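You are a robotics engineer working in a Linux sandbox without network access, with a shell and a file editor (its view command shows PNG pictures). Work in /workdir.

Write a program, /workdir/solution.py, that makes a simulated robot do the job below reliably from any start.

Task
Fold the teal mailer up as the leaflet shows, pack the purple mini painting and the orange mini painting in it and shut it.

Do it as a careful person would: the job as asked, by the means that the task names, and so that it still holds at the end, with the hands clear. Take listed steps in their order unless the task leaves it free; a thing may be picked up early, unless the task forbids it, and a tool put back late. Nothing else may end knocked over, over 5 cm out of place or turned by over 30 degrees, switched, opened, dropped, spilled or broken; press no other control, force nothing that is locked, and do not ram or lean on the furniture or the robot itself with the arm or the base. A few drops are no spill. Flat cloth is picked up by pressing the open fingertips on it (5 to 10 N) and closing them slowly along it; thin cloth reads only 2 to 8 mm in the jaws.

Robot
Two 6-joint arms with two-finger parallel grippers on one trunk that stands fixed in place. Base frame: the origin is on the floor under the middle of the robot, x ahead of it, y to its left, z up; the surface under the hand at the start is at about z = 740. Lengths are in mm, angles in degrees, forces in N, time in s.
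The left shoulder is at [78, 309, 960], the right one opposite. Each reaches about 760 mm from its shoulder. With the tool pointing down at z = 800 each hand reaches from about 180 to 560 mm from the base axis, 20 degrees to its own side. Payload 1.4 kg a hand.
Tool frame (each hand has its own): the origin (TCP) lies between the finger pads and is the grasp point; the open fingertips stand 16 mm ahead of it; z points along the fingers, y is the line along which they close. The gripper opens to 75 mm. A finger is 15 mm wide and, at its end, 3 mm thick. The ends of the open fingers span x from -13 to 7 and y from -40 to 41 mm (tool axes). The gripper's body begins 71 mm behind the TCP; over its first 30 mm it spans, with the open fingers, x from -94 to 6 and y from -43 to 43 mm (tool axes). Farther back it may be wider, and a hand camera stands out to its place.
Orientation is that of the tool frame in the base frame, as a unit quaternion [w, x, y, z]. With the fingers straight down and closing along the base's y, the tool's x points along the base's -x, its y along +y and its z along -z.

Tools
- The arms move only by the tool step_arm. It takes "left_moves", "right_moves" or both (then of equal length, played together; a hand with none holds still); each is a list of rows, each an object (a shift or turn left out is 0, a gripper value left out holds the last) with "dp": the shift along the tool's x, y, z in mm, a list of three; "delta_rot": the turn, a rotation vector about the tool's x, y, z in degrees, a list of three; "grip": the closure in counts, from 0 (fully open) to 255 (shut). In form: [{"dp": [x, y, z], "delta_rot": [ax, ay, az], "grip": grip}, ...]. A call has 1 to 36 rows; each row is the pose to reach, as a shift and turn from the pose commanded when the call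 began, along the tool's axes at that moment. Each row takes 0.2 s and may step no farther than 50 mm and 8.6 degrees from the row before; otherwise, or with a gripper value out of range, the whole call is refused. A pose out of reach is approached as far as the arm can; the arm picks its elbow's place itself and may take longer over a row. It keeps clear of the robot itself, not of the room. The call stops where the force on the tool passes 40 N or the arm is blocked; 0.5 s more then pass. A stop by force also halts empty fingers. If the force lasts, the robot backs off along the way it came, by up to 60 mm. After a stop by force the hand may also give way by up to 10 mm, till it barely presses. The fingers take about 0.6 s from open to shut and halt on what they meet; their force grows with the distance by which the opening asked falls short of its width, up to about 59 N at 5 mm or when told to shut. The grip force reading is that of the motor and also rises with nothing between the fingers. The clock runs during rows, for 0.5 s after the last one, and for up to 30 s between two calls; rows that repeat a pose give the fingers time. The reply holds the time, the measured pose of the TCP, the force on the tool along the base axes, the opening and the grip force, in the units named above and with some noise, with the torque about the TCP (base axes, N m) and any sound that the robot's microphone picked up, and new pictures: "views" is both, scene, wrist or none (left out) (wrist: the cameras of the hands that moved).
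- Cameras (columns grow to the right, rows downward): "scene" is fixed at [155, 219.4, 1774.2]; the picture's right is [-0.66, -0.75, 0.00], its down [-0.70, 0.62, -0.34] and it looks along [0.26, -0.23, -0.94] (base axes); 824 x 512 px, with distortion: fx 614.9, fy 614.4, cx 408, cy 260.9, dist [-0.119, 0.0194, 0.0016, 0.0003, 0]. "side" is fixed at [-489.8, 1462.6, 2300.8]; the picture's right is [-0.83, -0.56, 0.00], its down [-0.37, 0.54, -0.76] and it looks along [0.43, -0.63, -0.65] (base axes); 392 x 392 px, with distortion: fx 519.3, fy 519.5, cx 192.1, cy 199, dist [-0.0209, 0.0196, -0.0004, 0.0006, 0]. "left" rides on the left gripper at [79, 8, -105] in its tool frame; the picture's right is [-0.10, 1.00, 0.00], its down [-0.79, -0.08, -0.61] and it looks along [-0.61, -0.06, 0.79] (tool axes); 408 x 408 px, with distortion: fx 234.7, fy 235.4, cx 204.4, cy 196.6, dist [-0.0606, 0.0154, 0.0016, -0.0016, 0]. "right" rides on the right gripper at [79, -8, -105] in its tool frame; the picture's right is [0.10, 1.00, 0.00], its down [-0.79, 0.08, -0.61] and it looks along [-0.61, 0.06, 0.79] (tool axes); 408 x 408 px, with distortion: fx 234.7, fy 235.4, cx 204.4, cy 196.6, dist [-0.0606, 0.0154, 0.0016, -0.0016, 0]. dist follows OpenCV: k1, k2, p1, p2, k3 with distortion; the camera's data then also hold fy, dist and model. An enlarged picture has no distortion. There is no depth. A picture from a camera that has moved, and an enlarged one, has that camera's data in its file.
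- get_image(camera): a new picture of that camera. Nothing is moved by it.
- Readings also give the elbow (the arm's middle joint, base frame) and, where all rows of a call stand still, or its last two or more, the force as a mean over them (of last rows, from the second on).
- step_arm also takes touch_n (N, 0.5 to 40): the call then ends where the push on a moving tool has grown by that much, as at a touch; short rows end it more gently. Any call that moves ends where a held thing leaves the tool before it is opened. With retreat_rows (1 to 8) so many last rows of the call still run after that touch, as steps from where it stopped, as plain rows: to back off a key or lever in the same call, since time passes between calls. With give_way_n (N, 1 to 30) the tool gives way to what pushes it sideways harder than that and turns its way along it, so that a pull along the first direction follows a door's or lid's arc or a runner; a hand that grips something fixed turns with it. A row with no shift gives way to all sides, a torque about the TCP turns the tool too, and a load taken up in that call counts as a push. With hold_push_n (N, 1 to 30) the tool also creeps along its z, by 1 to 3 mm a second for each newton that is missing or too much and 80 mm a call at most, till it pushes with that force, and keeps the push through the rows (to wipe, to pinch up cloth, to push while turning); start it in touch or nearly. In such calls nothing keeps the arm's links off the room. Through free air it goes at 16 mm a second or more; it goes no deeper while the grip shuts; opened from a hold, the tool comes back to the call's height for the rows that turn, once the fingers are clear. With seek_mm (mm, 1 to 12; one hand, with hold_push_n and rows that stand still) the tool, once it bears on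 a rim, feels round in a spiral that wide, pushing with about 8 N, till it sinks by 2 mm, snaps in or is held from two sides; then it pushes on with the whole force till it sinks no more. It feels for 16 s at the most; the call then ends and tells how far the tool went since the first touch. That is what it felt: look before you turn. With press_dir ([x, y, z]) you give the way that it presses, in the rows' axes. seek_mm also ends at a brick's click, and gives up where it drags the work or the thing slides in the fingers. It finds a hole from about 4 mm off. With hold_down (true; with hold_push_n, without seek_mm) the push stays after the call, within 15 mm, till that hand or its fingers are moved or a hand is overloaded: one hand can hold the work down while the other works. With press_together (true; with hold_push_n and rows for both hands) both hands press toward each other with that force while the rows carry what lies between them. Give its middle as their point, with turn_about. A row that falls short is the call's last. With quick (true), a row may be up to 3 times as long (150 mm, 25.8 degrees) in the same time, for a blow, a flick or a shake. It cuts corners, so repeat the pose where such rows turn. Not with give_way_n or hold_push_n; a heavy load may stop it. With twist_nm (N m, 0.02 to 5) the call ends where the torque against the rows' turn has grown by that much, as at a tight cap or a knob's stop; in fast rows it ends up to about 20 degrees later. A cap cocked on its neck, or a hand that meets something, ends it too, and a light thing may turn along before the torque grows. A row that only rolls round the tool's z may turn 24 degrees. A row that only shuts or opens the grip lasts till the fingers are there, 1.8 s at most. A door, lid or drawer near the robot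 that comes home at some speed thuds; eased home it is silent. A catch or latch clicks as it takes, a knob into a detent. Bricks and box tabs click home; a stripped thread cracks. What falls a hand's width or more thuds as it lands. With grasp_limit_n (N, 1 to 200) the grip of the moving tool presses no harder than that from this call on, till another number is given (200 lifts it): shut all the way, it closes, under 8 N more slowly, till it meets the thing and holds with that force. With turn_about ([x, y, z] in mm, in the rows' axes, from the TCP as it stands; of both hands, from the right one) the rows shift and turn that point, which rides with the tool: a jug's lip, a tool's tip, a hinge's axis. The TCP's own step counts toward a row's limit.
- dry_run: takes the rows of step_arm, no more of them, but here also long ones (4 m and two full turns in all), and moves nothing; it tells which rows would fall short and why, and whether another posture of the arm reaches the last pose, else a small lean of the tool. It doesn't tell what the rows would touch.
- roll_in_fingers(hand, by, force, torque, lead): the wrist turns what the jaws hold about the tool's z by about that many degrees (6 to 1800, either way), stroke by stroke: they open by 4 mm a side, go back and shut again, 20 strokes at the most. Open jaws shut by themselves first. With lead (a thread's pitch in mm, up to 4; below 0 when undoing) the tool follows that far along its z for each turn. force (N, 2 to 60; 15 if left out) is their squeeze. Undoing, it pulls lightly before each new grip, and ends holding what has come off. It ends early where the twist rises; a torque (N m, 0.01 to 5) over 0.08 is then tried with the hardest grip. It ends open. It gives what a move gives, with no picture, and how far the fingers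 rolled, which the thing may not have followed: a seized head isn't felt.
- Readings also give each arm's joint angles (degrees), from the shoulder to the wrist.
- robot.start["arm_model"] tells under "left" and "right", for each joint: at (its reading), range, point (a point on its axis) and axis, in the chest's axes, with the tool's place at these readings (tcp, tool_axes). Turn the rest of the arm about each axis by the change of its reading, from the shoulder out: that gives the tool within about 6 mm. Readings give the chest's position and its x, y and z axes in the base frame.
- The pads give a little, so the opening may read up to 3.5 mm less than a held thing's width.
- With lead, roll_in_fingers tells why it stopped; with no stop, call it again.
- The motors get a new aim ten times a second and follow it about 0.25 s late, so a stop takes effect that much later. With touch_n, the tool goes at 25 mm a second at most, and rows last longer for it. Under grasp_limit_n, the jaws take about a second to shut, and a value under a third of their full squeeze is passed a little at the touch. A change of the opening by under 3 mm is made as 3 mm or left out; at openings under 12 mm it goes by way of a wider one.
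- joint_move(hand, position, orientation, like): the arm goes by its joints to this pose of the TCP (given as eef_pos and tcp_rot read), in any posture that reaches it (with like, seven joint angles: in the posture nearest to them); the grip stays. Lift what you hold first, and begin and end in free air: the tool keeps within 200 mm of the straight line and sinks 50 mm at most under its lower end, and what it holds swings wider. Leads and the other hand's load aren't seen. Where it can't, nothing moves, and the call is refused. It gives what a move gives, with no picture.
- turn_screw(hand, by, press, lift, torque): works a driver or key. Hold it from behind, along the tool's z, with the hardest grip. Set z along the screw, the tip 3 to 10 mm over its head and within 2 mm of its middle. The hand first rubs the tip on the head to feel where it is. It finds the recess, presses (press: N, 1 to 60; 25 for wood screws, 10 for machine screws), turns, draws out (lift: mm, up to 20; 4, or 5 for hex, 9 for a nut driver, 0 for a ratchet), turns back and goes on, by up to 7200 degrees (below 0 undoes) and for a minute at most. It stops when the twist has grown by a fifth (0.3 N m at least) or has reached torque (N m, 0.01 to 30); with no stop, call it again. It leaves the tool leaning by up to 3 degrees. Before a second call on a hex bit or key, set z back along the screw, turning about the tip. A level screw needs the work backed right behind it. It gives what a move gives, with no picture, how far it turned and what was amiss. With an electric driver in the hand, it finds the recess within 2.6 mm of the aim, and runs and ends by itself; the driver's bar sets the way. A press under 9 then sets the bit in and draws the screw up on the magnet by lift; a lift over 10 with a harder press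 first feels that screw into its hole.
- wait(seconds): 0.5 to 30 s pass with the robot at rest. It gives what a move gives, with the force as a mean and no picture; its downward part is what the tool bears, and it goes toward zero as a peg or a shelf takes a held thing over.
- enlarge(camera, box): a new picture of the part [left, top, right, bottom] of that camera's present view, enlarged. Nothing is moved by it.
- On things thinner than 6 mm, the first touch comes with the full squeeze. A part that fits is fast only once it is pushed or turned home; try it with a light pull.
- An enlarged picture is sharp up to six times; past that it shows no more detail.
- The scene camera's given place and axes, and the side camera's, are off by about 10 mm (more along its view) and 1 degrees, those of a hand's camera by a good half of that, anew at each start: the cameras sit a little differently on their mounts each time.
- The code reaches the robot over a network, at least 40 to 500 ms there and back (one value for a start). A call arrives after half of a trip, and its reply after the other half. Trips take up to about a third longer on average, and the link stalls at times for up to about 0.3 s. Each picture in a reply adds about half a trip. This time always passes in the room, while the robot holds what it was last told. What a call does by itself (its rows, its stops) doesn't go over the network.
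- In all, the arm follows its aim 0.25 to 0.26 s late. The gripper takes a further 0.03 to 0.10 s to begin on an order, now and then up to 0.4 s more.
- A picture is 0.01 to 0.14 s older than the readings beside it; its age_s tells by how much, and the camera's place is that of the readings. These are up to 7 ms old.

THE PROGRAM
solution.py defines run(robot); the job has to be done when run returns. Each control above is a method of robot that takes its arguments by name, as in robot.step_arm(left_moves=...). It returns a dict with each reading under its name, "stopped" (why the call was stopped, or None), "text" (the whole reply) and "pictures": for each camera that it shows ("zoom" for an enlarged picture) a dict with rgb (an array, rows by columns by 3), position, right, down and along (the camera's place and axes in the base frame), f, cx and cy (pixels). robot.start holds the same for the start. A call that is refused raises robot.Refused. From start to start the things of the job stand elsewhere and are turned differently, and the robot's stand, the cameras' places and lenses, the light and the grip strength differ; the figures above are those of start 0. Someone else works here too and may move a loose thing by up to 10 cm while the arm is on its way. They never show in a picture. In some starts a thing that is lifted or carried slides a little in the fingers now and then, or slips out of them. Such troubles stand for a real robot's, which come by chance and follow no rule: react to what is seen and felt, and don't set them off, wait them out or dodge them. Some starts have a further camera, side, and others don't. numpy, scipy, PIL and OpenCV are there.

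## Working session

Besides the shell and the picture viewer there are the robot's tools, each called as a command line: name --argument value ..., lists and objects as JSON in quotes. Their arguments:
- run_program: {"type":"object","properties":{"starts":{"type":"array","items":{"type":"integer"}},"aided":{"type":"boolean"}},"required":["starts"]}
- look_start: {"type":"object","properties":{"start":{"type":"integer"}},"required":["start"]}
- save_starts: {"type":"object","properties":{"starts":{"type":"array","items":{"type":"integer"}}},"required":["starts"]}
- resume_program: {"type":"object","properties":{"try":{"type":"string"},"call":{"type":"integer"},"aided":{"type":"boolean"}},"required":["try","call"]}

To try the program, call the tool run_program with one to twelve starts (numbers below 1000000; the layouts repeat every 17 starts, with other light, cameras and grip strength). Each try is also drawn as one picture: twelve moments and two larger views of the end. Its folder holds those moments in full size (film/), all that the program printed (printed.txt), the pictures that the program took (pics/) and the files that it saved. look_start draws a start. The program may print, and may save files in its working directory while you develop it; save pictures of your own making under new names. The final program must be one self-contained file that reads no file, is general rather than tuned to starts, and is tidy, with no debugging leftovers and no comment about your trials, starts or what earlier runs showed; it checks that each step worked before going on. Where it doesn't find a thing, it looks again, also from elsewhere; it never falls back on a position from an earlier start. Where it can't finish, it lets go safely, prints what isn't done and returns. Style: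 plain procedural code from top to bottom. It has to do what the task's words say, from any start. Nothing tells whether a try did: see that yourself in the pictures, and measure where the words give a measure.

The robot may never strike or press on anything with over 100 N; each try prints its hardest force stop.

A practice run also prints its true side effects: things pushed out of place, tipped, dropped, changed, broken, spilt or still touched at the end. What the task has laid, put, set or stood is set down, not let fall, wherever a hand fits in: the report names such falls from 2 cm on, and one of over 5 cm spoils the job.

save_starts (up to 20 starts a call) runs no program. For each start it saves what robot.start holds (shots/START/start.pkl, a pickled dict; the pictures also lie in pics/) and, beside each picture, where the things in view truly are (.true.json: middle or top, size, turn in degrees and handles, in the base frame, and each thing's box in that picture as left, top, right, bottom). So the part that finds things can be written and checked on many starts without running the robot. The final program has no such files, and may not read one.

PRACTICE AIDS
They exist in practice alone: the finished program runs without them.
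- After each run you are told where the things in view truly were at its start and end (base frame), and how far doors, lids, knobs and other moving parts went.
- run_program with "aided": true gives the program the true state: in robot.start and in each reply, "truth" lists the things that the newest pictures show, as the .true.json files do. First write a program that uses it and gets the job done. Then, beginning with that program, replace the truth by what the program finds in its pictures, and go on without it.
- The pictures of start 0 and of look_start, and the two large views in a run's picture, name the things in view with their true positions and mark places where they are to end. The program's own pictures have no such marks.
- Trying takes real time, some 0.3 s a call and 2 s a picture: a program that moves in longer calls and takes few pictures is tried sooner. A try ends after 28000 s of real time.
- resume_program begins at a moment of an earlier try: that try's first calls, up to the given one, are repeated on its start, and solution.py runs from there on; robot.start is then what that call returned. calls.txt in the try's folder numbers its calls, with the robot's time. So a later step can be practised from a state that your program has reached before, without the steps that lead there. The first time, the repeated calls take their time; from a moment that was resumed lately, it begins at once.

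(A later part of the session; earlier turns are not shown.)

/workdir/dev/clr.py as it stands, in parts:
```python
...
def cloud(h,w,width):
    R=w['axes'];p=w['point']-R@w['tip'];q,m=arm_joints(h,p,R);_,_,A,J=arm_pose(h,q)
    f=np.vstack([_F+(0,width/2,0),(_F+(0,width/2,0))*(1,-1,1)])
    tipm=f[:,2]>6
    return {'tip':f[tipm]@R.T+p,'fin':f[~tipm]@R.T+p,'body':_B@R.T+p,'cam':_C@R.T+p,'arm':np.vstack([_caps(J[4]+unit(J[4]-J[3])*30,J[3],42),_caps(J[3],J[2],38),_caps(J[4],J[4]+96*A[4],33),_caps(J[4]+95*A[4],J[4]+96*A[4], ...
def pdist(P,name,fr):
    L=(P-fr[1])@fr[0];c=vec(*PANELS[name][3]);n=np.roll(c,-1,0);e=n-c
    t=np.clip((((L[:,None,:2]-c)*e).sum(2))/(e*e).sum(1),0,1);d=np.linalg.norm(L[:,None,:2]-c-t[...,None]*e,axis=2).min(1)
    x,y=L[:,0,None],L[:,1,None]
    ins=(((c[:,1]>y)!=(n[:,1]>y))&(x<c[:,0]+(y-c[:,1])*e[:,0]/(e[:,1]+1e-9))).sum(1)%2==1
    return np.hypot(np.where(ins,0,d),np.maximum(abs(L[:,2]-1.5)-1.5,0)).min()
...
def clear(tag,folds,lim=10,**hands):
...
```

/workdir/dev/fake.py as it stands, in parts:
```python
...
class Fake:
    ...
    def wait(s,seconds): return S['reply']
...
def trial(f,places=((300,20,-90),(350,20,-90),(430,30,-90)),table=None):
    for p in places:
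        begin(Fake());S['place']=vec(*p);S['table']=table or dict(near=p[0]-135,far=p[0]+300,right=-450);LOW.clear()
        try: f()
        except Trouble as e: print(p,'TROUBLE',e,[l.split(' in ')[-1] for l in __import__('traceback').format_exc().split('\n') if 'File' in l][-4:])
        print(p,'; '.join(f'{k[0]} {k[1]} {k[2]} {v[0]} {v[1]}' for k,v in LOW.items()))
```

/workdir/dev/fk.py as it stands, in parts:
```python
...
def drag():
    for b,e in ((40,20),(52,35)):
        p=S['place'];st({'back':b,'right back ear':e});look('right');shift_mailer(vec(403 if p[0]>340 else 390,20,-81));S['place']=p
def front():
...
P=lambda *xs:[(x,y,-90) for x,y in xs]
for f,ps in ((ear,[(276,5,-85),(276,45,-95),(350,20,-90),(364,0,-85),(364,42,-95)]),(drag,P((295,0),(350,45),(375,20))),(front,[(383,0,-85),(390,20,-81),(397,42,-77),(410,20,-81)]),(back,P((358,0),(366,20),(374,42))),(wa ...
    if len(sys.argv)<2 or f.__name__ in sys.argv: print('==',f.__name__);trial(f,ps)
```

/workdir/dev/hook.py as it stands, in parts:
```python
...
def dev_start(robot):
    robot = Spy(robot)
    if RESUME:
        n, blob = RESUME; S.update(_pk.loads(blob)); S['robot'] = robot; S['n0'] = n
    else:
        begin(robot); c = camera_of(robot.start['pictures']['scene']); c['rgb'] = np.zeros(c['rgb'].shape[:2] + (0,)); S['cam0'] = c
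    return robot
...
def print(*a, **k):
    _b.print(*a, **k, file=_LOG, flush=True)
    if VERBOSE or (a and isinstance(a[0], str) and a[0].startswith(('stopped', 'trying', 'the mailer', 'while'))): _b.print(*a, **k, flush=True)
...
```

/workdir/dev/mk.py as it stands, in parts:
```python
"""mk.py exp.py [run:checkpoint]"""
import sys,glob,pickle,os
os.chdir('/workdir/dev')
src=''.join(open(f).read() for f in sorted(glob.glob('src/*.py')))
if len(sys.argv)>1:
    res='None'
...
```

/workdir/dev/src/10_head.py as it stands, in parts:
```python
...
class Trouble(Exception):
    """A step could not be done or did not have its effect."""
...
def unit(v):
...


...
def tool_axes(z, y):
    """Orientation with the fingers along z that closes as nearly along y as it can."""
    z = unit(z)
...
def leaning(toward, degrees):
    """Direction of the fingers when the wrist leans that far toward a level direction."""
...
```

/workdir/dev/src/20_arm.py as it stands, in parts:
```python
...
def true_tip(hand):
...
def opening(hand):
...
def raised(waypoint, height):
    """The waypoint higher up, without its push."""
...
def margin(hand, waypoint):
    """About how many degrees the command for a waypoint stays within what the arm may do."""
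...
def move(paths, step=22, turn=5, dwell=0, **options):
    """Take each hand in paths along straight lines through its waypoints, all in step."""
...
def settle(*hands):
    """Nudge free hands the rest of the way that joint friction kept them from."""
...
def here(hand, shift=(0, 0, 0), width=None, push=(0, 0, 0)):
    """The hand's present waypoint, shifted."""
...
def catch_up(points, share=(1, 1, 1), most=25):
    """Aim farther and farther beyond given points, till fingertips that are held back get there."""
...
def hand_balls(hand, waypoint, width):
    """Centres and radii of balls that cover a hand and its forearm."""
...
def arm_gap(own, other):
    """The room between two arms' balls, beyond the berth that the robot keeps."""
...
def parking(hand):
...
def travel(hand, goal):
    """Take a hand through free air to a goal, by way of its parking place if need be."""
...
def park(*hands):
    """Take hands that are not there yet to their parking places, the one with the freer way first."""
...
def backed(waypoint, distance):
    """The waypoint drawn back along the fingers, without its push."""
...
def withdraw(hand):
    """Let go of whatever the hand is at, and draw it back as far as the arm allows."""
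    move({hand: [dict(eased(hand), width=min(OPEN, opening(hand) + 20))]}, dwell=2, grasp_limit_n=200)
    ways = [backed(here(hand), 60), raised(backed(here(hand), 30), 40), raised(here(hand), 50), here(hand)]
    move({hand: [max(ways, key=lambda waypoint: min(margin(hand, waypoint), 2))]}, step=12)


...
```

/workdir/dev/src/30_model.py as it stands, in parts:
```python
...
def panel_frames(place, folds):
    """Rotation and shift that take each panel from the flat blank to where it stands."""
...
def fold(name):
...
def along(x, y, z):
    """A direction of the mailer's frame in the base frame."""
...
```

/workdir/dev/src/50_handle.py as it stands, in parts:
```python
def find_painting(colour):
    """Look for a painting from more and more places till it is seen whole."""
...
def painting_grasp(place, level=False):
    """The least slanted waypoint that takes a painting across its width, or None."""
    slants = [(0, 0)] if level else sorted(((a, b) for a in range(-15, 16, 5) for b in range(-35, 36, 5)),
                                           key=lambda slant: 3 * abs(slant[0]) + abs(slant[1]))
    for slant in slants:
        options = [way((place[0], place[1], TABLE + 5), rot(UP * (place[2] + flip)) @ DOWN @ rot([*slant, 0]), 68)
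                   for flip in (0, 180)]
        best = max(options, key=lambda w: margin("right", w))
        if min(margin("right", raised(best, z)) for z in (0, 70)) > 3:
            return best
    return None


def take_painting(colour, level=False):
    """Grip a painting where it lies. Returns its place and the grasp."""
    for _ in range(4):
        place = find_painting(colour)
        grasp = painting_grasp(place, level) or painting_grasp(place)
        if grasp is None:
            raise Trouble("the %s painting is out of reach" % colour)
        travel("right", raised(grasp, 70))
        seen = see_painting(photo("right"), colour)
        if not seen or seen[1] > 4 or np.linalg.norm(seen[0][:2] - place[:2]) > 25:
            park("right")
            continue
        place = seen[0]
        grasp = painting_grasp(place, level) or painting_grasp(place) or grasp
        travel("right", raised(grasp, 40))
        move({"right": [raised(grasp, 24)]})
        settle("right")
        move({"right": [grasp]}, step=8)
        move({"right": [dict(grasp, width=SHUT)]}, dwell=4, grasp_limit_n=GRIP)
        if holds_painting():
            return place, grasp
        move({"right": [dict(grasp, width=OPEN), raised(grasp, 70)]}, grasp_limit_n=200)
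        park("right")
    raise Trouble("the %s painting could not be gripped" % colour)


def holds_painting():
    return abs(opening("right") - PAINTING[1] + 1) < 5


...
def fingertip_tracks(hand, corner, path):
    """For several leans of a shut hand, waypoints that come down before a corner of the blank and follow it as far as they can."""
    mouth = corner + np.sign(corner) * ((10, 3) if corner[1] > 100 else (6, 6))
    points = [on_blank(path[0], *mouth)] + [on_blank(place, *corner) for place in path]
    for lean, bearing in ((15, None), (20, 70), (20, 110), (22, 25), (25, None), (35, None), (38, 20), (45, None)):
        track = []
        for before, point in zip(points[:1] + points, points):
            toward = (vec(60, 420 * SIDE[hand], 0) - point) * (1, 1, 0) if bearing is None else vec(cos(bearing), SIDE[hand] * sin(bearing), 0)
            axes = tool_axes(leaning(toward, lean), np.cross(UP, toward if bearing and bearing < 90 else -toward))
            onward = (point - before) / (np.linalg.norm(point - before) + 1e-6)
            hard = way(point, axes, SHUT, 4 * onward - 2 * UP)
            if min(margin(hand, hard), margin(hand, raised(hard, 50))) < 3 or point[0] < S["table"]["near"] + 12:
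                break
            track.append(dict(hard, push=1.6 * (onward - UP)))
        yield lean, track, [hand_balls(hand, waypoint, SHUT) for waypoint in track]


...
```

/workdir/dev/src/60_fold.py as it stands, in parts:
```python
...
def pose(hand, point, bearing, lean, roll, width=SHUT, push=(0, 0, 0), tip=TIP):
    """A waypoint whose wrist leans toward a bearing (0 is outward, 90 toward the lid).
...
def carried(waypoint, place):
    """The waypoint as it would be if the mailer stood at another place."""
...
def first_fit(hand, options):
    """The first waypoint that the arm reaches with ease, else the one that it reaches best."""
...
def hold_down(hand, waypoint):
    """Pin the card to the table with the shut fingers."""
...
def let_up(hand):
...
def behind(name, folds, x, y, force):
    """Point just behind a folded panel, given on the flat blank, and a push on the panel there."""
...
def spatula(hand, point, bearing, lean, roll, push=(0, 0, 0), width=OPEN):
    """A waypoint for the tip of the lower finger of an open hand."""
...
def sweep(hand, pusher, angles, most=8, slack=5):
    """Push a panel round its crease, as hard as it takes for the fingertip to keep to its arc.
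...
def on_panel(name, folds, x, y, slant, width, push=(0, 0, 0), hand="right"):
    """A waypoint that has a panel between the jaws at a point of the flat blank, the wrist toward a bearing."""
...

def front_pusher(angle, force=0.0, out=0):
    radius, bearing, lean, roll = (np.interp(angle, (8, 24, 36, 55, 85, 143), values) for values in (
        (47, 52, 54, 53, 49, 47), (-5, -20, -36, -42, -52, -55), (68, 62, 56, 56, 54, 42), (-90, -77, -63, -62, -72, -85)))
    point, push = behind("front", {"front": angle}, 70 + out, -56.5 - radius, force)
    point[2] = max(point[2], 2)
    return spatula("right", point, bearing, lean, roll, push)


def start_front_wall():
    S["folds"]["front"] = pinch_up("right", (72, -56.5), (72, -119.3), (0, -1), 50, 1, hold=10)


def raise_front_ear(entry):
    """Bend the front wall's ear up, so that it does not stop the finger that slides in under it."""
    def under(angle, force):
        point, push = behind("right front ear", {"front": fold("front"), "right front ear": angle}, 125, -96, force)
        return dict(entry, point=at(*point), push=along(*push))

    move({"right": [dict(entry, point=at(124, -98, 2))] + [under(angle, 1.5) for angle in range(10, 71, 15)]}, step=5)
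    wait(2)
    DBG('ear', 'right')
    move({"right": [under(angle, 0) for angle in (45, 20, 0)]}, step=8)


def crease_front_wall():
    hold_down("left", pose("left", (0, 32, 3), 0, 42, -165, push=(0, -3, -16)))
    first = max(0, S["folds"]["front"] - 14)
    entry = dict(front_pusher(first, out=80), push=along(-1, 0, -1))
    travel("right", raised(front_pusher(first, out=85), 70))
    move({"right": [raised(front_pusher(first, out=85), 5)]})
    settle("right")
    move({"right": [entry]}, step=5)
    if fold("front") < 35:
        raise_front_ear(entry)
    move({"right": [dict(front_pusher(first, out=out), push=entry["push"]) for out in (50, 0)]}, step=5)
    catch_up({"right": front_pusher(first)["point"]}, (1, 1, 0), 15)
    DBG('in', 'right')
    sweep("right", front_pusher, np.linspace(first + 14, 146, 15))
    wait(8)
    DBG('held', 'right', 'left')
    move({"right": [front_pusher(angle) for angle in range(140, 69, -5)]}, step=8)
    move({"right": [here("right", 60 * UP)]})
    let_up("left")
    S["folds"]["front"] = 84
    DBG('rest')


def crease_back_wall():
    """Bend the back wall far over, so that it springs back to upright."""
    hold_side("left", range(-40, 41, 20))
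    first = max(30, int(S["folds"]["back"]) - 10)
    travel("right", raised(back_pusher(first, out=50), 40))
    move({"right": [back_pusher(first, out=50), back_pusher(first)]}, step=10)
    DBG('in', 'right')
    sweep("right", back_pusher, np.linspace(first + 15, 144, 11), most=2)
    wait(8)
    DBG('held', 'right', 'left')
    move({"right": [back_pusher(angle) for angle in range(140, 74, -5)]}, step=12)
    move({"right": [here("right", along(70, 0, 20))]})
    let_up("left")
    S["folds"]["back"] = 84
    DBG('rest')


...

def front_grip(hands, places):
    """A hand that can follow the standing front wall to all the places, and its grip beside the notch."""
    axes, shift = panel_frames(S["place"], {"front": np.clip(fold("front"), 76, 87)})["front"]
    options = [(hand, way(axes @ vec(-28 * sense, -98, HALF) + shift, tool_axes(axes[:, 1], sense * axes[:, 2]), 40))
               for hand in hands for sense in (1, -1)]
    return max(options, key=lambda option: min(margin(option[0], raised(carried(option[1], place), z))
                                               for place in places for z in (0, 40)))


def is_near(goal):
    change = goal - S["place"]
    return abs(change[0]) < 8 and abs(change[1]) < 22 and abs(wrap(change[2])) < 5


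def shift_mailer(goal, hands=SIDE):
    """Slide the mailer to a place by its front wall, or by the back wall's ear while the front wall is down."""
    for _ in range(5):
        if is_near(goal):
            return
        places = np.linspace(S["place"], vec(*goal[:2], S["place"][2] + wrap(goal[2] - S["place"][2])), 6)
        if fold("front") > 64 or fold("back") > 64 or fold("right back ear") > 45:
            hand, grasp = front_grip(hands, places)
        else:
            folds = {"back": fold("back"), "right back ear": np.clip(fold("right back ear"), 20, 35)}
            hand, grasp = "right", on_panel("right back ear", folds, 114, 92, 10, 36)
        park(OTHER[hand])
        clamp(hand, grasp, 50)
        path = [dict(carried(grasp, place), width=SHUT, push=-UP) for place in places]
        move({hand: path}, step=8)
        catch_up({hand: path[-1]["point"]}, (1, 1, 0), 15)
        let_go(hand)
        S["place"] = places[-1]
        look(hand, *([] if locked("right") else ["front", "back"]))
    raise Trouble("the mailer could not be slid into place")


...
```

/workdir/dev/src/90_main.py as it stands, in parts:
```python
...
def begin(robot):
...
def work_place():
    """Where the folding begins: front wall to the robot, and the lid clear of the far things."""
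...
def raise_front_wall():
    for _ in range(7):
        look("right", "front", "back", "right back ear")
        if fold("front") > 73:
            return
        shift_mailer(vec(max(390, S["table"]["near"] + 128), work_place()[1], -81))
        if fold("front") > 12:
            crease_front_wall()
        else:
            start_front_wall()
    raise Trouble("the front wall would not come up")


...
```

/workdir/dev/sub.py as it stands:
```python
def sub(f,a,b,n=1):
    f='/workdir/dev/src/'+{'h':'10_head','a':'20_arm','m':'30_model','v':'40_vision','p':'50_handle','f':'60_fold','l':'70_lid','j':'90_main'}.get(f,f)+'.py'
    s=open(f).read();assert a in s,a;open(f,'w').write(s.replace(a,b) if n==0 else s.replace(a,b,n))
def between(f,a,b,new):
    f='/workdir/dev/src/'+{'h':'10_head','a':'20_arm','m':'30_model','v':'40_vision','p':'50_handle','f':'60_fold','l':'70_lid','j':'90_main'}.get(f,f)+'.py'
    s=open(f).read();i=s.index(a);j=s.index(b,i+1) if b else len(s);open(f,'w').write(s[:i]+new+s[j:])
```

```bash
cd /workdir/dev; rm -f ../solution.py; python3 - <<'EOF'
from sub import *
between('f','def front_pusher','def start_front_wall','''def front_pusher(angle, force=0.0, out=0):
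    radius, lean = (np.interp(angle, (8, 36, 85, 143), values) for values in ((50, 52, 49, 47), (56, 57, 56, 48)))
    point, push = behind("front", {"front": angle}, 50, -56.5 - radius, force)
    return spatula("right", (point[0], point[1] - out, max(point[2], 2)), -72, lean, -76, push)


''')
between('f','def raise_front_ear','def crease_back_wall','''def crease_front_wall():
    """Bend the front wall far over by a finger slid under its edge, well clear of the ear: bent, that would block it."""
    hold_down("left", pose("left", (0, 32, 3), 0, 42, -165, push=(0, -2, -15)))
    first = max(0, S["folds"]["front"] - 14)
    entry = front_pusher(first, out=28)
    travel("right", raised(entry, 60))
    move({"right": [raised(entry, 5)]})
    settle("right")
    move({"right": [entry, front_pusher(first)]}, step=4)
    catch_up({"right": front_pusher(first)["point"]}, (1, 1, 0), 15)
    DBG('in', 'right')
    sweep("right", front_pusher, np.linspace(first + 14, 146, 15))
    wait(8)
    DBG('held', 'right', 'left')
    move({"right": [front_pusher(angle) for angle in range(140, 69, -5)]}, step=8)
    move({"right": [backed(here("right"), 50)]})
    let_up("left")
    S["folds"]["front"] = 82
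    DBG('rest')


''')
sub('j','shift_mailer(vec(max(390, S["table"]["near"] + 128), work_place()[1], -81))','shift_mailer(vec(max(380, S["table"]["near"] + 112), work_place()[1], -60))')
s=open('fk.py').read()
s=s.replace("(front,[(383,0,-85),(390,20,-81),(397,42,-77),(410,20,-81)])","(front,[(372,0,-65),(372,42,-65),(380,20,-60),(372,0,-55),(395,42,-55),(395,0,-65)])")
s=s.replace("vec(403 if p[0]>340 else 390,20,-81)","vec(387 if p[0]>340 else 380,20,-60)")
open('fk.py','w').write(s)
EOF
python3 fk.py front drag 2>&1 | cut -c1-300
cat > /tmp/a.py <<'EOF'
import sys; sys.path.insert(0,'/workdir/dev')
from fake import *
begin(Fake())
for place in ((203,-148,-61),(190,-148,-90),(190,-148,0),(200,-50,-90),(200,-50,60),(200,-250,-61)):
  res=[]
  for off in (-25,0,25):
   for a in range(-25,26,5):
    for b in range(-50,51,10):
      for flip in (0,180):
        R=rot(UP*(place[2]+flip))@DOWN@rot([a,b,0]);w=way(vec(place[0],place[1],TABLE+5)+off*vec(cos(place[2]),sin(place[2]),0),R,68)
        m=min(margin('right',raised(w,z)) for z in (0,70))
        if m>3: res.append((3*abs(a)+abs(b)+abs(off),off,a,b,flip,round(m)))
  print(place,sorted(res)[:6])
EOF
python3 /tmp/a.py
```

```text
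== drag
(295, 0, -90) TROUBLE the right arm can't reach a waypoint ['trial', 'drag', 'shift_mailer', 'move']
(295, 0, -90) 
(350, 45, -90) TROUBLE the right arm can't reach a waypoint ['trial', 'drag', 'shift_mailer', 'move']
(350, 45, -90) 
(375, 20, -90) TROUBLE the right arm can't reach a waypoint ['trial', 'drag', 'shift_mailer', 'move']
(375, 20, -90) 
== front
(372, 0, -65) TROUBLE the right arm can't reach a waypoint ['front', 'crease_front_wall', 'travel', 'move']
(372, 0, -65) 
(372, 42, -65) TROUBLE the right arm can't reach a waypoint ['trial', 'front', 'crease_front_wall', 'move']
(372, 42, -65) ik r crease_front_wall 1 [ 36.  44.  78. -89.   5. 100.]; beam r crease_front_wall -3 
(380, 20, -60) beam r crease_front_wall 5 ; arm - travel<clamp -1 
(372, 0, -55) arm - travel<clamp -27 ; arm - clamp<shift_mailer -12 
(395, 42, -55) 
(395, 0, -65) ik r crease_front_wall 2 [ 21.  45.  77. -88.  19.  92.]; arm - travel<clamp -13 ; arm - clamp<shift_mailer 1 
(203, -148, -61) [(80, 25, 5, 40, 0, 3), (85, 0, 15, 40, 0, 3), (85, 25, 10, 30, 0, 4), (90, 0, -20, -30, 180, 3), (90, 0, 20, 30, 0, 4), (90, 25, 5, 50, 0, 5)]
(190, -148, -90) []
(190, -148, 0) [(10, 0, 0, 10, 0, 5), (20, 0, 0, 20, 0, 8), (25, 0, -5, 10, 0, 5), (25, 0, 5, 10, 0, 5), (30, 0, 0, 30, 0, 11), (35, 0, -5, 20, 0, 8)]
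(200, -50, -90) []
(200, -50, 60) [(90, 0, -20, 30, 0, 3), (90, 25, -15, 20, 0, 3), (95, 0, -25, 20, 0, 3), (95, 25, -20, 10, 0, 4), (100, 25, -25, 0, 0, 4), (105, 0, -25, 30, 0, 4)]
(200, -250, -61) [(90, 25, 5, 50, 0, 4), (90, 25, 15, 20, 0, 3), (95, 0, 15, 50, 0, 3), (95, 0, 25, 20, 0, 3), (95, 25, 10, 40, 0, 4), (95, 25, 20, 10, 0, 3)]
```

```bash
cd /workdir/dev; cat > /tmp/a.py <<'EOF'
import sys; sys.path.insert(0,'/workdir/dev')
from fake import *
begin(Fake())
for back,ear in ((40,20),(46,20),(52,35)):
 for slant in (10,0,-10,-20,-30):
  o=[]
  for place in ((290,20,-90),(350,45,-95),(395,20,-75),(395,20,-68),(395,0,-60),(395,40,-60)):
    S['place']=vec(*place);folds={'back':back,'right back ear':ear}
    w=on_panel("right back ear", folds, 114, 92, slant, 36)
    c,q,m=cloud('right',w,36)
    o.append('%3d'%min(margin('right',w),margin('right',backed(w,50))))
  print(back,ear,slant,*o,q,'table',[round(c[k][:,2].min()-TABLE) for k in ('fin','body','cam','arm')])
EOF
python3 /tmp/a.py
```

```text
40 20 10  20  23   5 -42 -92 -91 [ 15.  92. -76.  96.  66. -64.] table [17, 25, 5, 62]
40 20 0  16  22  13  -5 -67 -60 [ 14.  94. -76.  84.  74. -54.] table [15, 17, -13, 60]
40 20 -10  -5  -1   8   6 -43 -19 [ 12.  79. -40.  31.  81. -24.] table [9, 8, -31, 48]
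40 20 -20 -39 -32   9   5  -5   2 [ 12.  77. -12. -56.  80.  37.] table [1, -1, -47, 23]
40 20 -30 -63 -52 -22 -18 -27 -13 [ 11.  86. -13. -91.  73.  64.] table [-8, -12, -63, -17]
46 20 10  20  24  19 -23 -76 -74 [ 15.  92. -76.  93.  68. -66.] table [20, 28, -1, 70]
46 20 0  16  20  11   9 -57 -48 [ 13.  94. -76.  80.  76. -56.] table [18, 19, -20, 65]
46 20 -10 -14 -10   7   4 -42 -13 [ 12.  75. -29.  15.  83. -20.] table [11, 10, -39, 42]
46 20 -20 -49 -39  -6  -2 -78  -1 [ 11.  81. -13. -76.  81.  49.] table [2, 0, -56, 13]
46 20 -30 -70 -58 -32 -31 -39 -26 [  11.   90.  -18. -102.   72.   70.] table [-8, -13, -74, -33]
52 35 10  18  29  29  27  26  27 [ 16.  65. -28.  37.  60. -37.] table [30, 49, 18, 121]
52 35 0  12  18  25  21  18  20 [ 14.  60.  -9.   8.  66. -23.] table [28, 40, -4, 93]
52 35 -10 -22 -14  23  17  11  14 [ 13.  60.   4. -29.  69.  -3.] table [27, 29, -26, 65]
52 35 -20 -57 -43   0   9   9  14 [ 13.  66.  10. -67.  68.  22.] table [19, 18, -46, 44]
52 35 -30 -77 -62 -28 -22 -20 -14 [ 12.  75.   9. -95.  62.  40.] table [8, 5, -67, 8]
```

```bash
cd /workdir/dev; rm -f ../solution.py; python3 - <<'EOF'
from sub import *
sub('f','''            folds = {"back": fold("back"), "right back ear": np.clip(fold("right back ear"), 20, 35)}
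            hand, grasp = "right", on_panel("right back ear", folds, 114, 92, 10, 36)
''','''            hand, grasp = "right", on_panel("right back ear", {"back": fold("back"), "right back ear": 32}, 114, 92, 10, 46)
''')
sub('f','{"front": angle}, 50, -56.5 - radius','{"front": angle}, 38, -56.5 - radius')
sub('f','-72, lean, -76, push','-60, lean, -74, push')
sub('j','vec(max(380, S["table"]["near"] + 112), work_place()[1], -60)','vec(max(395, S["table"]["near"] + 120), work_place()[1], -68)')
s=open('fk.py').read()
s=s.replace("[(372,0,-65),(372,42,-65),(380,20,-60),(372,0,-55),(395,42,-55),(395,0,-65)]","[(387,0,-73),(387,42,-73),(395,20,-68),(387,0,-63),(403,42,-63),(403,0,-73)]")
s=s.replace("vec(387 if p[0]>340 else 380,20,-60)","vec(395,20,-68)")
open('fk.py','w').write(s)
EOF
python3 fk.py front drag 2>&1 | cut -c1-300
cat > /tmp/a.py <<'EOF'
import sys; sys.path.insert(0,'/workdir/dev')
from fake import *
begin(Fake());S['place']=vec(395,20,-68)
hold=pose("left",(0,32,3),0,42,-165,push=(0,-2,-15))
for a,out in ((3,28),(3,0),(17,0),(30,0),(45,0),(60,0),(90,0),(120,0),(146,0)):
    w=front_pusher(a,0,out);clear(str(a),{'front':max(a,17),'back':46,'right back ear':20},right=w,left=hold)
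    c,q,_=cloud('right',w,75);fr=panel_frames(S['place'],{'front':max(a,17),'back':46});print('     ear',pdist(c['fin'],'right front ear',fr['right front ear']).round())
EOF
python3 /tmp/a.py
```

```text
== drag
(295, 0, -90) 
(350, 45, -90) 
(375, 20, -90) 
== front
(387, 0, -73) TROUBLE the right arm can't reach a waypoint ['trial', 'front', 'crease_front_wall', 'move']
(387, 0, -73) 
(387, 42, -73) beam r crease_front_wall -6 ; fore r crease_front_wall 13 
(395, 20, -68) beam r crease_front_wall 6 
(387, 0, -63) arm - travel<clamp -17 ; arm - clamp<shift_mailer -3 
(403, 42, -63) 
(403, 0, -73) beam r crease_front_wall 5 ; arm - travel<clamp -2 
3 r m9 fin/table -0 cam/beam x155 | l m59 fin/base 3 | hands 102
     ear 28.0
3 r m17 fin/table -0 fin/front 4 | l m59 fin/base 3 | hands 78
     ear 5.0
17 r m17 fin/front 0 fin/RFE 1 | l m59 fin/base 3 | hands 76
     ear 1.0
30 r m17 fin/front 0 fin/RFE 2 | l m59 fin/base 3 | hands 72
     ear 2.0
45 r m18 fin/front 2 fin/RFE 4 | l m59 fin/base 3 | hands 64
     ear 4.0
60 r m20 fin/front 3 | l m59 fin/base 3 | hands 54
     ear 6.0
90 r m27 | l m59 fin/base 3 | hands 29
     ear 11.0
120 r m29 | l m59 fin/base 3 | hands 13
     ear 15.0
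146 r m30 | l m59 fin/base 3 | hands 9
     ear 16.0
```

```bash
cd /workdir/dev; cat > /tmp/a.py <<'EOF'
import sys; sys.path.insert(0,'/workdir/dev')
from fake import *
begin(Fake())
def fp(angle,force,x,r,b,l,ro):
    point,push=behind("front",{"front":angle},x,-56.5-r,force);point[2]=max(point[2],2)
    return spatula("right",point,b,l,ro,push)
for b,l,ro,x in ((-60,56,-74,38),(-60,56,-82,38),(-65,56,-80,30),(-60,56,100,38),(-50,56,100,38),(-50,56,110,38),(-40,58,100,38)):
  for place in ((395,20,-68),(387,0,-73)):
    S['place']=vec(*place);hb=hand_balls('left',pose("left",(0,32,3),0,42,-165,push=(0,-3,-16)),0);o=[]
    for angle,r,F in ((3,50,1),(20,51,1.5),(40,52,2),(85,49,4),(146,47,7)):
        w=fp(angle,F,x,r,b,l,ro);c,q,_=cloud('right',w,75);fr=panel_frames(S['place'],{'front':max(angle,17),'back':46})
        o.append('m%d t%d,%d e%d g%d;'%(margin('right',w),c['fin'][:,2].min()-TABLE,min(c[k][:,2].min()-TABLE for k in ('body','cam','arm')),pdist(c['fin'][::2],'right front ear',fr['right front ear']),arm_gap(hb,hand_balls('right',w,75))))
    print(b,l,ro,x,place,*o,q)
EOF
python3 /tmp/a.py
```

```text
-60 56 -74 38 (395, 20, -68) m10 t0,16 e4 g62; m13 t11,29 e0 g58; m18 t28,46 e3 g49; m26 t47,64 e10 g17; m29 t29,46 e12 g-1; [ 25.  35.  48. -46.  22.  90.]
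-60 56 -74 38 (387, 0, -73) m4 t0,16 e4 g62; m8 t11,29 e0 g58; m11 t28,46 e3 g49; m20 t47,64 e10 g17; m26 t29,46 e12 g-1; [ 24.  33.  55. -52.  19.  93.]
-60 56 -82 38 (395, 20, -68) m6 t3,27 e0 g60; m9 t15,40 e0 g56; m15 t32,56 e3 g48; m27 t51,75 e7 g15; m34 t33,57 e13 g-10; [ 26.  34.  48. -45.  21.  83.]
-60 56 -82 38 (387, 0, -73) m1 t3,27 e0 g60; m4 t15,40 e0 g56; m11 t32,56 e3 g48; m20 t51,75 e7 g15; m30 t33,57 e13 g-10; [ 25.  32.  55. -50.  18.  85.]
-65 56 -80 30 (395, 20, -68) m6 t3,25 e3 g58; m9 t15,37 e7 g54; m15 t32,54 e9 g46; m25 t51,72 e14 g14; m29 t33,54 e18 g-12; [ 29.  34.  50. -49.  15.  90.]
-65 56 -80 30 (387, 0, -73) m1 t3,25 e3 g58; m5 t15,37 e7 g54; m10 t32,54 e9 g46; m18 t51,72 e14 g14; m26 t33,54 e18 g-12; [ 29.  32.  57. -54.  11.  92.]
-60 56 100 38 (395, 20, -68) m5 t4,38 e31 g58; m9 t17,50 e33 g56; m12 t33,67 e34 g48; m22 t52,86 e36 g16; m25 t34,68 e37 g-17; [ 42.  29.  53. -48.   8. -86.]
-60 56 100 38 (387, 0, -73) m0 t4,38 e31 g58; m5 t17,50 e33 g56; m8 t33,67 e34 g48; m18 t52,86 e36 g16; m22 t34,68 e37 g-17; [ 43.  28.  58. -52.   3. -82.]
-50 56 100 38 (395, 20, -68) m8 t4,38 e26 g57; m10 t17,50 e28 g55; m13 t33,67 e29 g47; m22 t52,86 e33 g15; m23 t34,68 e34 g-18; [ 38.  29.  53. -46.  20. -94.]
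-50 56 100 38 (387, 0, -73) m3 t4,38 e26 g57; m5 t17,50 e28 g55; m8 t33,67 e29 g47; m17 t52,86 e33 g15; m24 t34,68 e34 g-18; [ 39.  27.  59. -50.  15. -91.]
-50 56 110 38 (395, 20, -68) m11 t4,37 e26 g57; m12 t16,49 e28 g53; m16 t33,66 e30 g45; m24 t52,85 e32 g13; m32 t34,67 e35 g-13; [ 37.  28.  51. -43.  21. -85.]
-50 56 110 38 (387, 0, -73) m6 t4,37 e26 g57; m7 t16,49 e28 g53; m11 t33,66 e30 g45; m19 t52,85 e32 g13; m27 t34,67 e35 g-13; [ 37.  26.  57. -48.  16. -81.]
-40 58 100 38 (395, 20, -68) m9 t4,36 e19 g60; m11 t16,48 e21 g57; m14 t33,65 e23 g49; m15 t52,83 e28 g18; m14 t34,66 e29 g-17; [  33.   30.   52.  -43.   32. -103.]
-40 58 100 38 (387, 0, -73) m4 t4,36 e19 g60; m5 t16,48 e21 g57; m9 t33,65 e23 g49; m17 t52,83 e28 g18; m18 t34,66 e29 g-17; [ 33.  28.  58. -50.  28. -99.]
```

```bash
cd /workdir/dev; rm -f ../solution.py; python3 - <<'EOF'
from sub import *
sub('f','{"front": angle}, 38, -56.5 - radius','{"front": angle}, 52, -56.5 - radius')
sub('f','-60, lean, -74, push','-50, lean, 108, push')
sub('f','''    move({"right": [backed(here("right"), 50)]})
    let_up("left")
    S["folds"]["front"] = 82''','''    move({"right": [here("right", along(25, -5, 50))]})
    let_up("left")
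    S["folds"]["front"] = 82''')
EOF
python3 fk.py front 2>&1 | cut -c1-300
cat > /tmp/a.py <<'EOF'
import sys; sys.path.insert(0,'/workdir/dev')
from fake import *
begin(Fake());S['place']=vec(395,20,-68)
hold=pose("left",(0,32,3),0,42,-165,push=(0,-2,-15))
for a,out in ((3,28),(3,0),(17,0),(30,0),(45,0),(60,0),(90,0),(120,0),(146,0)):
    w=front_pusher(a,0,out);clear(str(a),{'front':max(a,17),'back':46,'right back ear':20},right=w,left=hold)
EOF
python3 /tmp/a.py
```

```text
== front
(387, 0, -73) beam r travel<crease_front_wall 2 ; beam r crease_front_wall -10 ; arm - travel<clamp -4 
(387, 42, -73) beam r travel<crease_front_wall 2 ; beam r crease_front_wall -9 
(395, 20, -68) beam r crease_front_wall 5 
(387, 0, -63) arm - travel<clamp -17 ; arm - clamp<shift_mailer -3 
(403, 42, -63) 
(403, 0, -73) arm - travel<clamp -2 
3 r m7 body/beam x166 | l m59 fin/base 3 | hands 106
3 r m13 fin/front 4 | l m59 fin/base 3 | hands 84
17 r m13 fin/front 0 | l m59 fin/base 3 | hands 81
30 r m13 fin/front 0 | l m59 fin/base 3 | hands 76
45 r m14 fin/front 2 | l m59 fin/base 3 | hands 68
60 r m17 fin/front 3 | l m59 fin/base 3 | hands 57
90 r m24 | l m59 fin/base 3 | hands 34
120 r m29 | l m59 fin/base 3 | hands 15
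146 r m28 | l m59 fin/base 3 | hands 5
```

```bash
cd /workdir/dev; rm -f ../solution.py; python3 - <<'EOF'
from sub import *
sub('f','-50, lean, 108, push','-45, lean, 108, push')
sub('j','vec(max(395, S["table"]["near"] + 120), work_place()[1], -68)','vec(max(400, S["table"]["near"] + 120), work_place()[1], -66)')
between('f','def front_grip','def is_near','''def front_grip(hands, places):
    """A hand that can follow the standing front wall to all the places, and its grip beside the notch."""
    def ease(option):
        hand, grasp = option
        parked = hand_balls(OTHER[hand], parking(OTHER[hand]), OPEN)
        waypoints = [raised(carried(grasp, place), z) for place in places for z in (0, 40)]
        return min(min(margin(hand, w), 8 + arm_gap(hand_balls(hand, w, 40), parked) / 2) for w in waypoints)

    axes, shift = panel_frames(S["place"], {"front": np.clip(fold("front"), 76, 87)})["front"]
    return max(((hand, way(axes @ vec(-28 * sense, -98, HALF) + shift, tool_axes(axes[:, 1], sense * axes[:, 2]), 40))
                for hand in hands for sense in (1, -1)), key=ease)


''')
s=open('fk.py').read()
s=s.replace("[(387,0,-73),(387,42,-73),(395,20,-68),(387,0,-63),(403,42,-63),(403,0,-73)]","[(392,0,-71),(392,42,-71),(400,20,-66),(392,0,-61),(408,42,-61),(408,0,-71)]")
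s=s.replace("vec(395,20,-68)","vec(400,20,-66)")
open('fk.py','w').write(s)
EOF
python3 fk.py front drag 2>&1 | cut -c1-300
```

```text
== drag
(295, 0, -90) 
(350, 45, -90) 
(375, 20, -90) 
== front
(392, 0, -71) beam r crease_front_wall -3 
(392, 42, -71) beam r crease_front_wall 0 
(400, 20, -66) 
(392, 0, -61) 
(408, 42, -61) 
(408, 0, -71) 
```

```bash
cd /workdir/dev; rm -f ../solution.py; python3 - <<'EOF'
from sub import *
sub('f','front_pusher(first, out=28)','front_pusher(first, out=25)')
sub('j','vec(max(400, S["table"]["near"] + 120), work_place()[1], -66)','vec(max(405, S["table"]["near"] + 120), work_place()[1], -66)')
sub('p'," (35, None), (38, 20), (45, None))"," (35, None), (45, None))")
EOF
cat > x1.py <<'EOF'
VERBOSE=True
def run(robot):
    dev_start(robot)
    for press in (2,5):
        place=find_painting('orange');print(place)
        t=vec(1,-.2,0);w=way((place[0],place[1],TABLE+18),tool_axes(leaning(t,42),np.cross(UP,t))@rot(-90*UP),SHUT,-press*UP)
        print(margin('right',w),margin('right',raised(w,45)))
        hold_down('right',w)
        for k in range(1,5):
            move({'right':[dict(w,point=w['point']+(15*k,0,0),push=vec(press*.7,0,-press))]},step=5);print(true_tip('right'))
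        let_up('right');park('right')
    print(find_painting('orange'))
EOF
python3 mk.py x1.py 076_start10:s1
```

```text
resume 076_start10 call 67
```

resume_program --try "076_start10" --call 67

```text
start 10: the program ran to its end; ended at 141 s after 29 calls; force stops 0; side effects: none; picture: runs/077_start10/film.png
truly, at the start (base frame, mm): teal mailer middle [380.0, -3.0, 741.0], turned -65.0 degrees; purple mini painting middle [250.0, -315.0, 749.0], turned -98.0 degrees; teal mailer inside top [384.0, -1.0, 743.0], turned -65.0 degrees; orange mini painting middle [203.0, -148.0, 749.0], turned -61.0 degrees; teal mailer right front ear middle [349.0, -139.0, 741.0], turned to -0.0 degrees (shut 90.0, open 0.0); teal mailer right inner wall middle [461.0, -174.0, 741.0], turned to 0.0 degrees (shut 90.0, open 0.0); teal mailer right wall top middle [446.0, -143.0, 741.0], turned to 0.0 degrees (shut 90.0, open 0.0); teal mailer left front ear middle [255.0, 59.0, 741.0], turned to -0.0 degrees (shut 90.0, open 0.0); teal mailer right outer wall middle [431.0, -111.0, 741.0], turned to -0.0 degrees (shut 90.0, open 0.0); teal mailer left outer wall middle [329.0, 106.0, 741.0], turned to -0.0 degrees (shut 90.0, open 0.0); teal mailer left wall top middle [314.0, 137.0, 741.0], turned to 0.0 degrees (shut 90.0, open 0.0); teal mailer left inner wall middle [299.0, 168.0, 741.0], turned to 0.0 degrees (shut 90.0, open 0.0); teal mailer front wall middle [301.0, -40.0, 741.0], turned to 0.0 degrees (shut 90.0, open 0.0); teal mailer left back ear middle [411.0, 134.0, 741.0], turned to 0.0 degrees (shut 90.0, open 0.0); teal mailer right back ear middle [505.0, -65.0, 741.0], turned to 0.0 degrees (shut 90.0, open 0.0); teal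 mailer back wall middle [460.0, 35.0, 741.0], turned to -0.0 degrees (shut 90.0, open 0.0)
truly, at the end (base frame, mm): teal mailer middle [394.0, 2.0, 742.0], turned -61.0 degrees; purple mini painting middle [270.0, -344.0, 749.0], turned 178.0 degrees; teal mailer inside top [398.0, 3.0, 743.0], turned -61.0 degrees; orange mini painting middle [313.0, -150.0, 749.0], turned -61.0 degrees; teal mailer left inner wall middle [302.0, 167.0, 742.0], turned to -0.0 degrees (shut 90.0, open 0.0); teal mailer right front ear middle [372.0, -137.0, 742.0], turned to 0.0 degrees (shut 90.0, open 0.0); teal mailer left wall top middle [319.0, 137.0, 742.0], turned to -0.0 degrees (shut 90.0, open 0.0); teal mailer left back ear middle [417.0, 140.0, 742.0], turned to 0.0 degrees (shut 90.0, open 0.0); teal mailer left outer wall middle [336.0, 106.0, 742.0], turned to 0.0 degrees (shut 90.0, open 0.0); teal mailer right inner wall middle [486.0, -164.0, 742.0], turned to -0.0 degrees (shut 90.0, open 0.0); teal mailer right wall top middle [470.0, -134.0, 742.0], turned to -0.0 degrees (shut 90.0, open 0.0); teal mailer front wall middle [318.0, -41.0, 742.0], turned to -0.0 degrees (shut 90.0, open 0.0); teal mailer right outer wall middle [453.0, -103.0, 742.0], turned to 0.0 degrees (shut 90.0, open 0.0); teal mailer left lid wing middle [498.0, 174.0, 742.0], turned to 0.0 degrees (shut 90.0, open 0.0); teal mailer left front ear middle [265.0, 56.0, 742.0], turned to 0.0 degrees (shut 90.0, open 0.0); teal mailer back wall middle [471.0, 44.0, 742.0], turned to -0.0 degrees (shut 90.0, open 0.0)
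truly, parts that move: teal mailer right front ear turns from 90 (shut) to 0 (open) degrees: -0 at the start, -0 to -0 on the way, 0 at the end; teal mailer right inner wall turns from 90 (shut) to 0 (open) degrees: 0 at the start, 0 to 0 on the way, -0 at the end; teal mailer right wall top turns from 90 (shut) to 0 (open) degrees: 0 at the start, 0 to 0 on the way, -0 at the end; teal mailer left front ear turns from 90 (shut) to 0 (open) degrees: -0 at the start, -0 to -0 on the way, 0 at the end; teal mailer right outer wall turns from 90 (shut) to 0 (open) degrees: -0 at the start, -0 to -0 on the way, 0 at the end; teal mailer left outer wall turns from 90 (shut) to 0 (open) degrees: -0 at the start, -0 to -0 on the way, 0 at the end; teal mailer left wall top turns from 90 (shut) to 0 (open) degrees: 0 at the start, 0 to 0 on the way, -0 at the end; teal mailer left inner wall turns from 90 (shut) to 0 (open) degrees: 0 at the start, 0 to 0 on the way, -0 at the end
[ 201.9 -146.   120.7]
17.05566550463604 16.40139257220669
[ 214.1 -147.1  760.6]
[ 230.5 -146.7  760.5]
[ 246.1 -146.3  760.6]
[ 260.2 -146.6  760.8]
[ 252.8 -145.2  -60.2]
24.26315118341924 12.244680827183515
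[ 271.6 -146.3  759.9]
[ 285.2 -146.   759.9]
[ 300.2 -146.6  759.6]
[ 316.6 -146.3  759.8]
[ 311.9 -143.8  -58.8]
```

```bash
cd /workdir/dev; rm -f ../solution.py; python3 - <<'EOF'
from sub import *
sub('p',"for b in range(-35, 36, 5))","for b in range(-35, 26, 5))")
sub('p','''def take_painting(colour''','''def draw_in(place):
    """Draw a painting that can't be gripped where it lies toward a handier spot, by a fingertip on its top."""
    top, onward = vec(*place[:2], TABLE + PAINTING[2]), unit(vec(310 - place[0], -270 - place[1], 0))
    slants = ((vec(1, -.2, 0), 42), (vec(60, -420, top[2]) - top, 25), (vec(60, -420, top[2]) - top, 50))
    press = first_fit("right", [way(top, tool_axes(leaning(toward, lean), np.cross(UP, toward)) @ rot(-90 * UP), SHUT, -3 * UP)
                                for toward, lean in slants])
    hold_down("right", press)
    move({"right": [here("right", distance * onward, push=2 * onward - 3 * UP) for distance in (10, 60)]}, step=5)
    let_up("right")
    park("right")


def take_painting(colour''')
sub('p','''            raise Trouble("the %s painting is out of reach" % colour)
''','''            draw_in(place)
            continue
''')
sub('p','''    """Grip a painting where it lies. Returns its place and the grasp."""
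    for _ in range(4):''','''    """Grip a painting where it lies. Returns its place and the grasp."""
    for _ in range(6):''')
sub('a','''    """Let go of whatever the hand is at, and draw it back as far as the arm allows."""
''','''    """Set down or let go of whatever the hand is at, and draw it back as far as the arm allows."""
    while hand == "right" and holds_painting() and TABLE + 5 < true_tip(hand)[2] < here(hand)["point"][2] + 8:
        move({hand: [here(hand, -4 * UP)]})
''')
sub('p','''    return abs(opening("right") - PAINTING[1] + 1) < 5''','''    return abs(opening("right") - PAINTING[1] + 1) < 5 and S["reply"]["right_grip_force"] > GRIP / 2''')
EOF
grep -n "o5[0-9]\.[0-9]/\|o4[89]" ../runs/07[0-4]*/log.txt | head -5; cat > /tmp/a.py <<'EOF'
import sys; sys.path.insert(0,'/workdir/dev')
from fake import *
for p in ((203,-148,-61),(185,-60,-90),(190,-300,-90),(660,-60,0),(600,100,30),(300,-480,0)):
    def f():
        print(p,painting_grasp(vec(*p)) is not None,end=' ');park('left','right');draw_in(vec(*p));q=here('right')
        n=vec(*p[:2])+55*unit(vec(310-p[0],-270-p[1]));print(painting_grasp(vec(*n,p[2])) is not None,end=' ')
    trial(f,[(380,0,-65)])
EOF
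python3 /tmp/a.py
```

```text
../runs/073_start0/log.txt:11:   t208 r [82.7 80.2  2.7] e[ 2.  -0.4 -0.3] o48.6/6.5
../runs/073_start0/log.txt:16:   t265 r [81.5 81.9  2.8] e[ 0.   0.2 -0.2] o52.5/10.4
../runs/073_start0/log.txt:17:   t279 r [82.  81.   3.2] e[ 0.5 -0.7  0.2] o48.1/11.4
../runs/073_start0/log.txt:45:   t636 r [ 72.2 -52.4   3.5] e[-0.7  0.7  0.5] o58.5/8.4
../runs/073_start0/log.txt:46:   t656 r [ 74.  -51.6   4. ] e[1.1 1.5 1. ] o58.2/7.8
(203, -148, -61) False True (380, 0, -65) 
(185, -60, -90) False False (380, 0, -65) beam r hold_down<draw_in 4 
(190, -300, -90) False True (380, 0, -65) 
(660, -60, 0) True True (380, 0, -65) 
(600, 100, 30) False True (380, 0, -65) 
(300, -480, 0) True True (380, 0, -65) 
```

```bash
cd /workdir/dev; python3 - <<'EOF'
from sub import *
sub('p','> GRIP / 2','> GRIP / 4')
EOF
echo "" > x0.py; WD=20000 python3 mk.py x0.py
```

```text
(no output)
```

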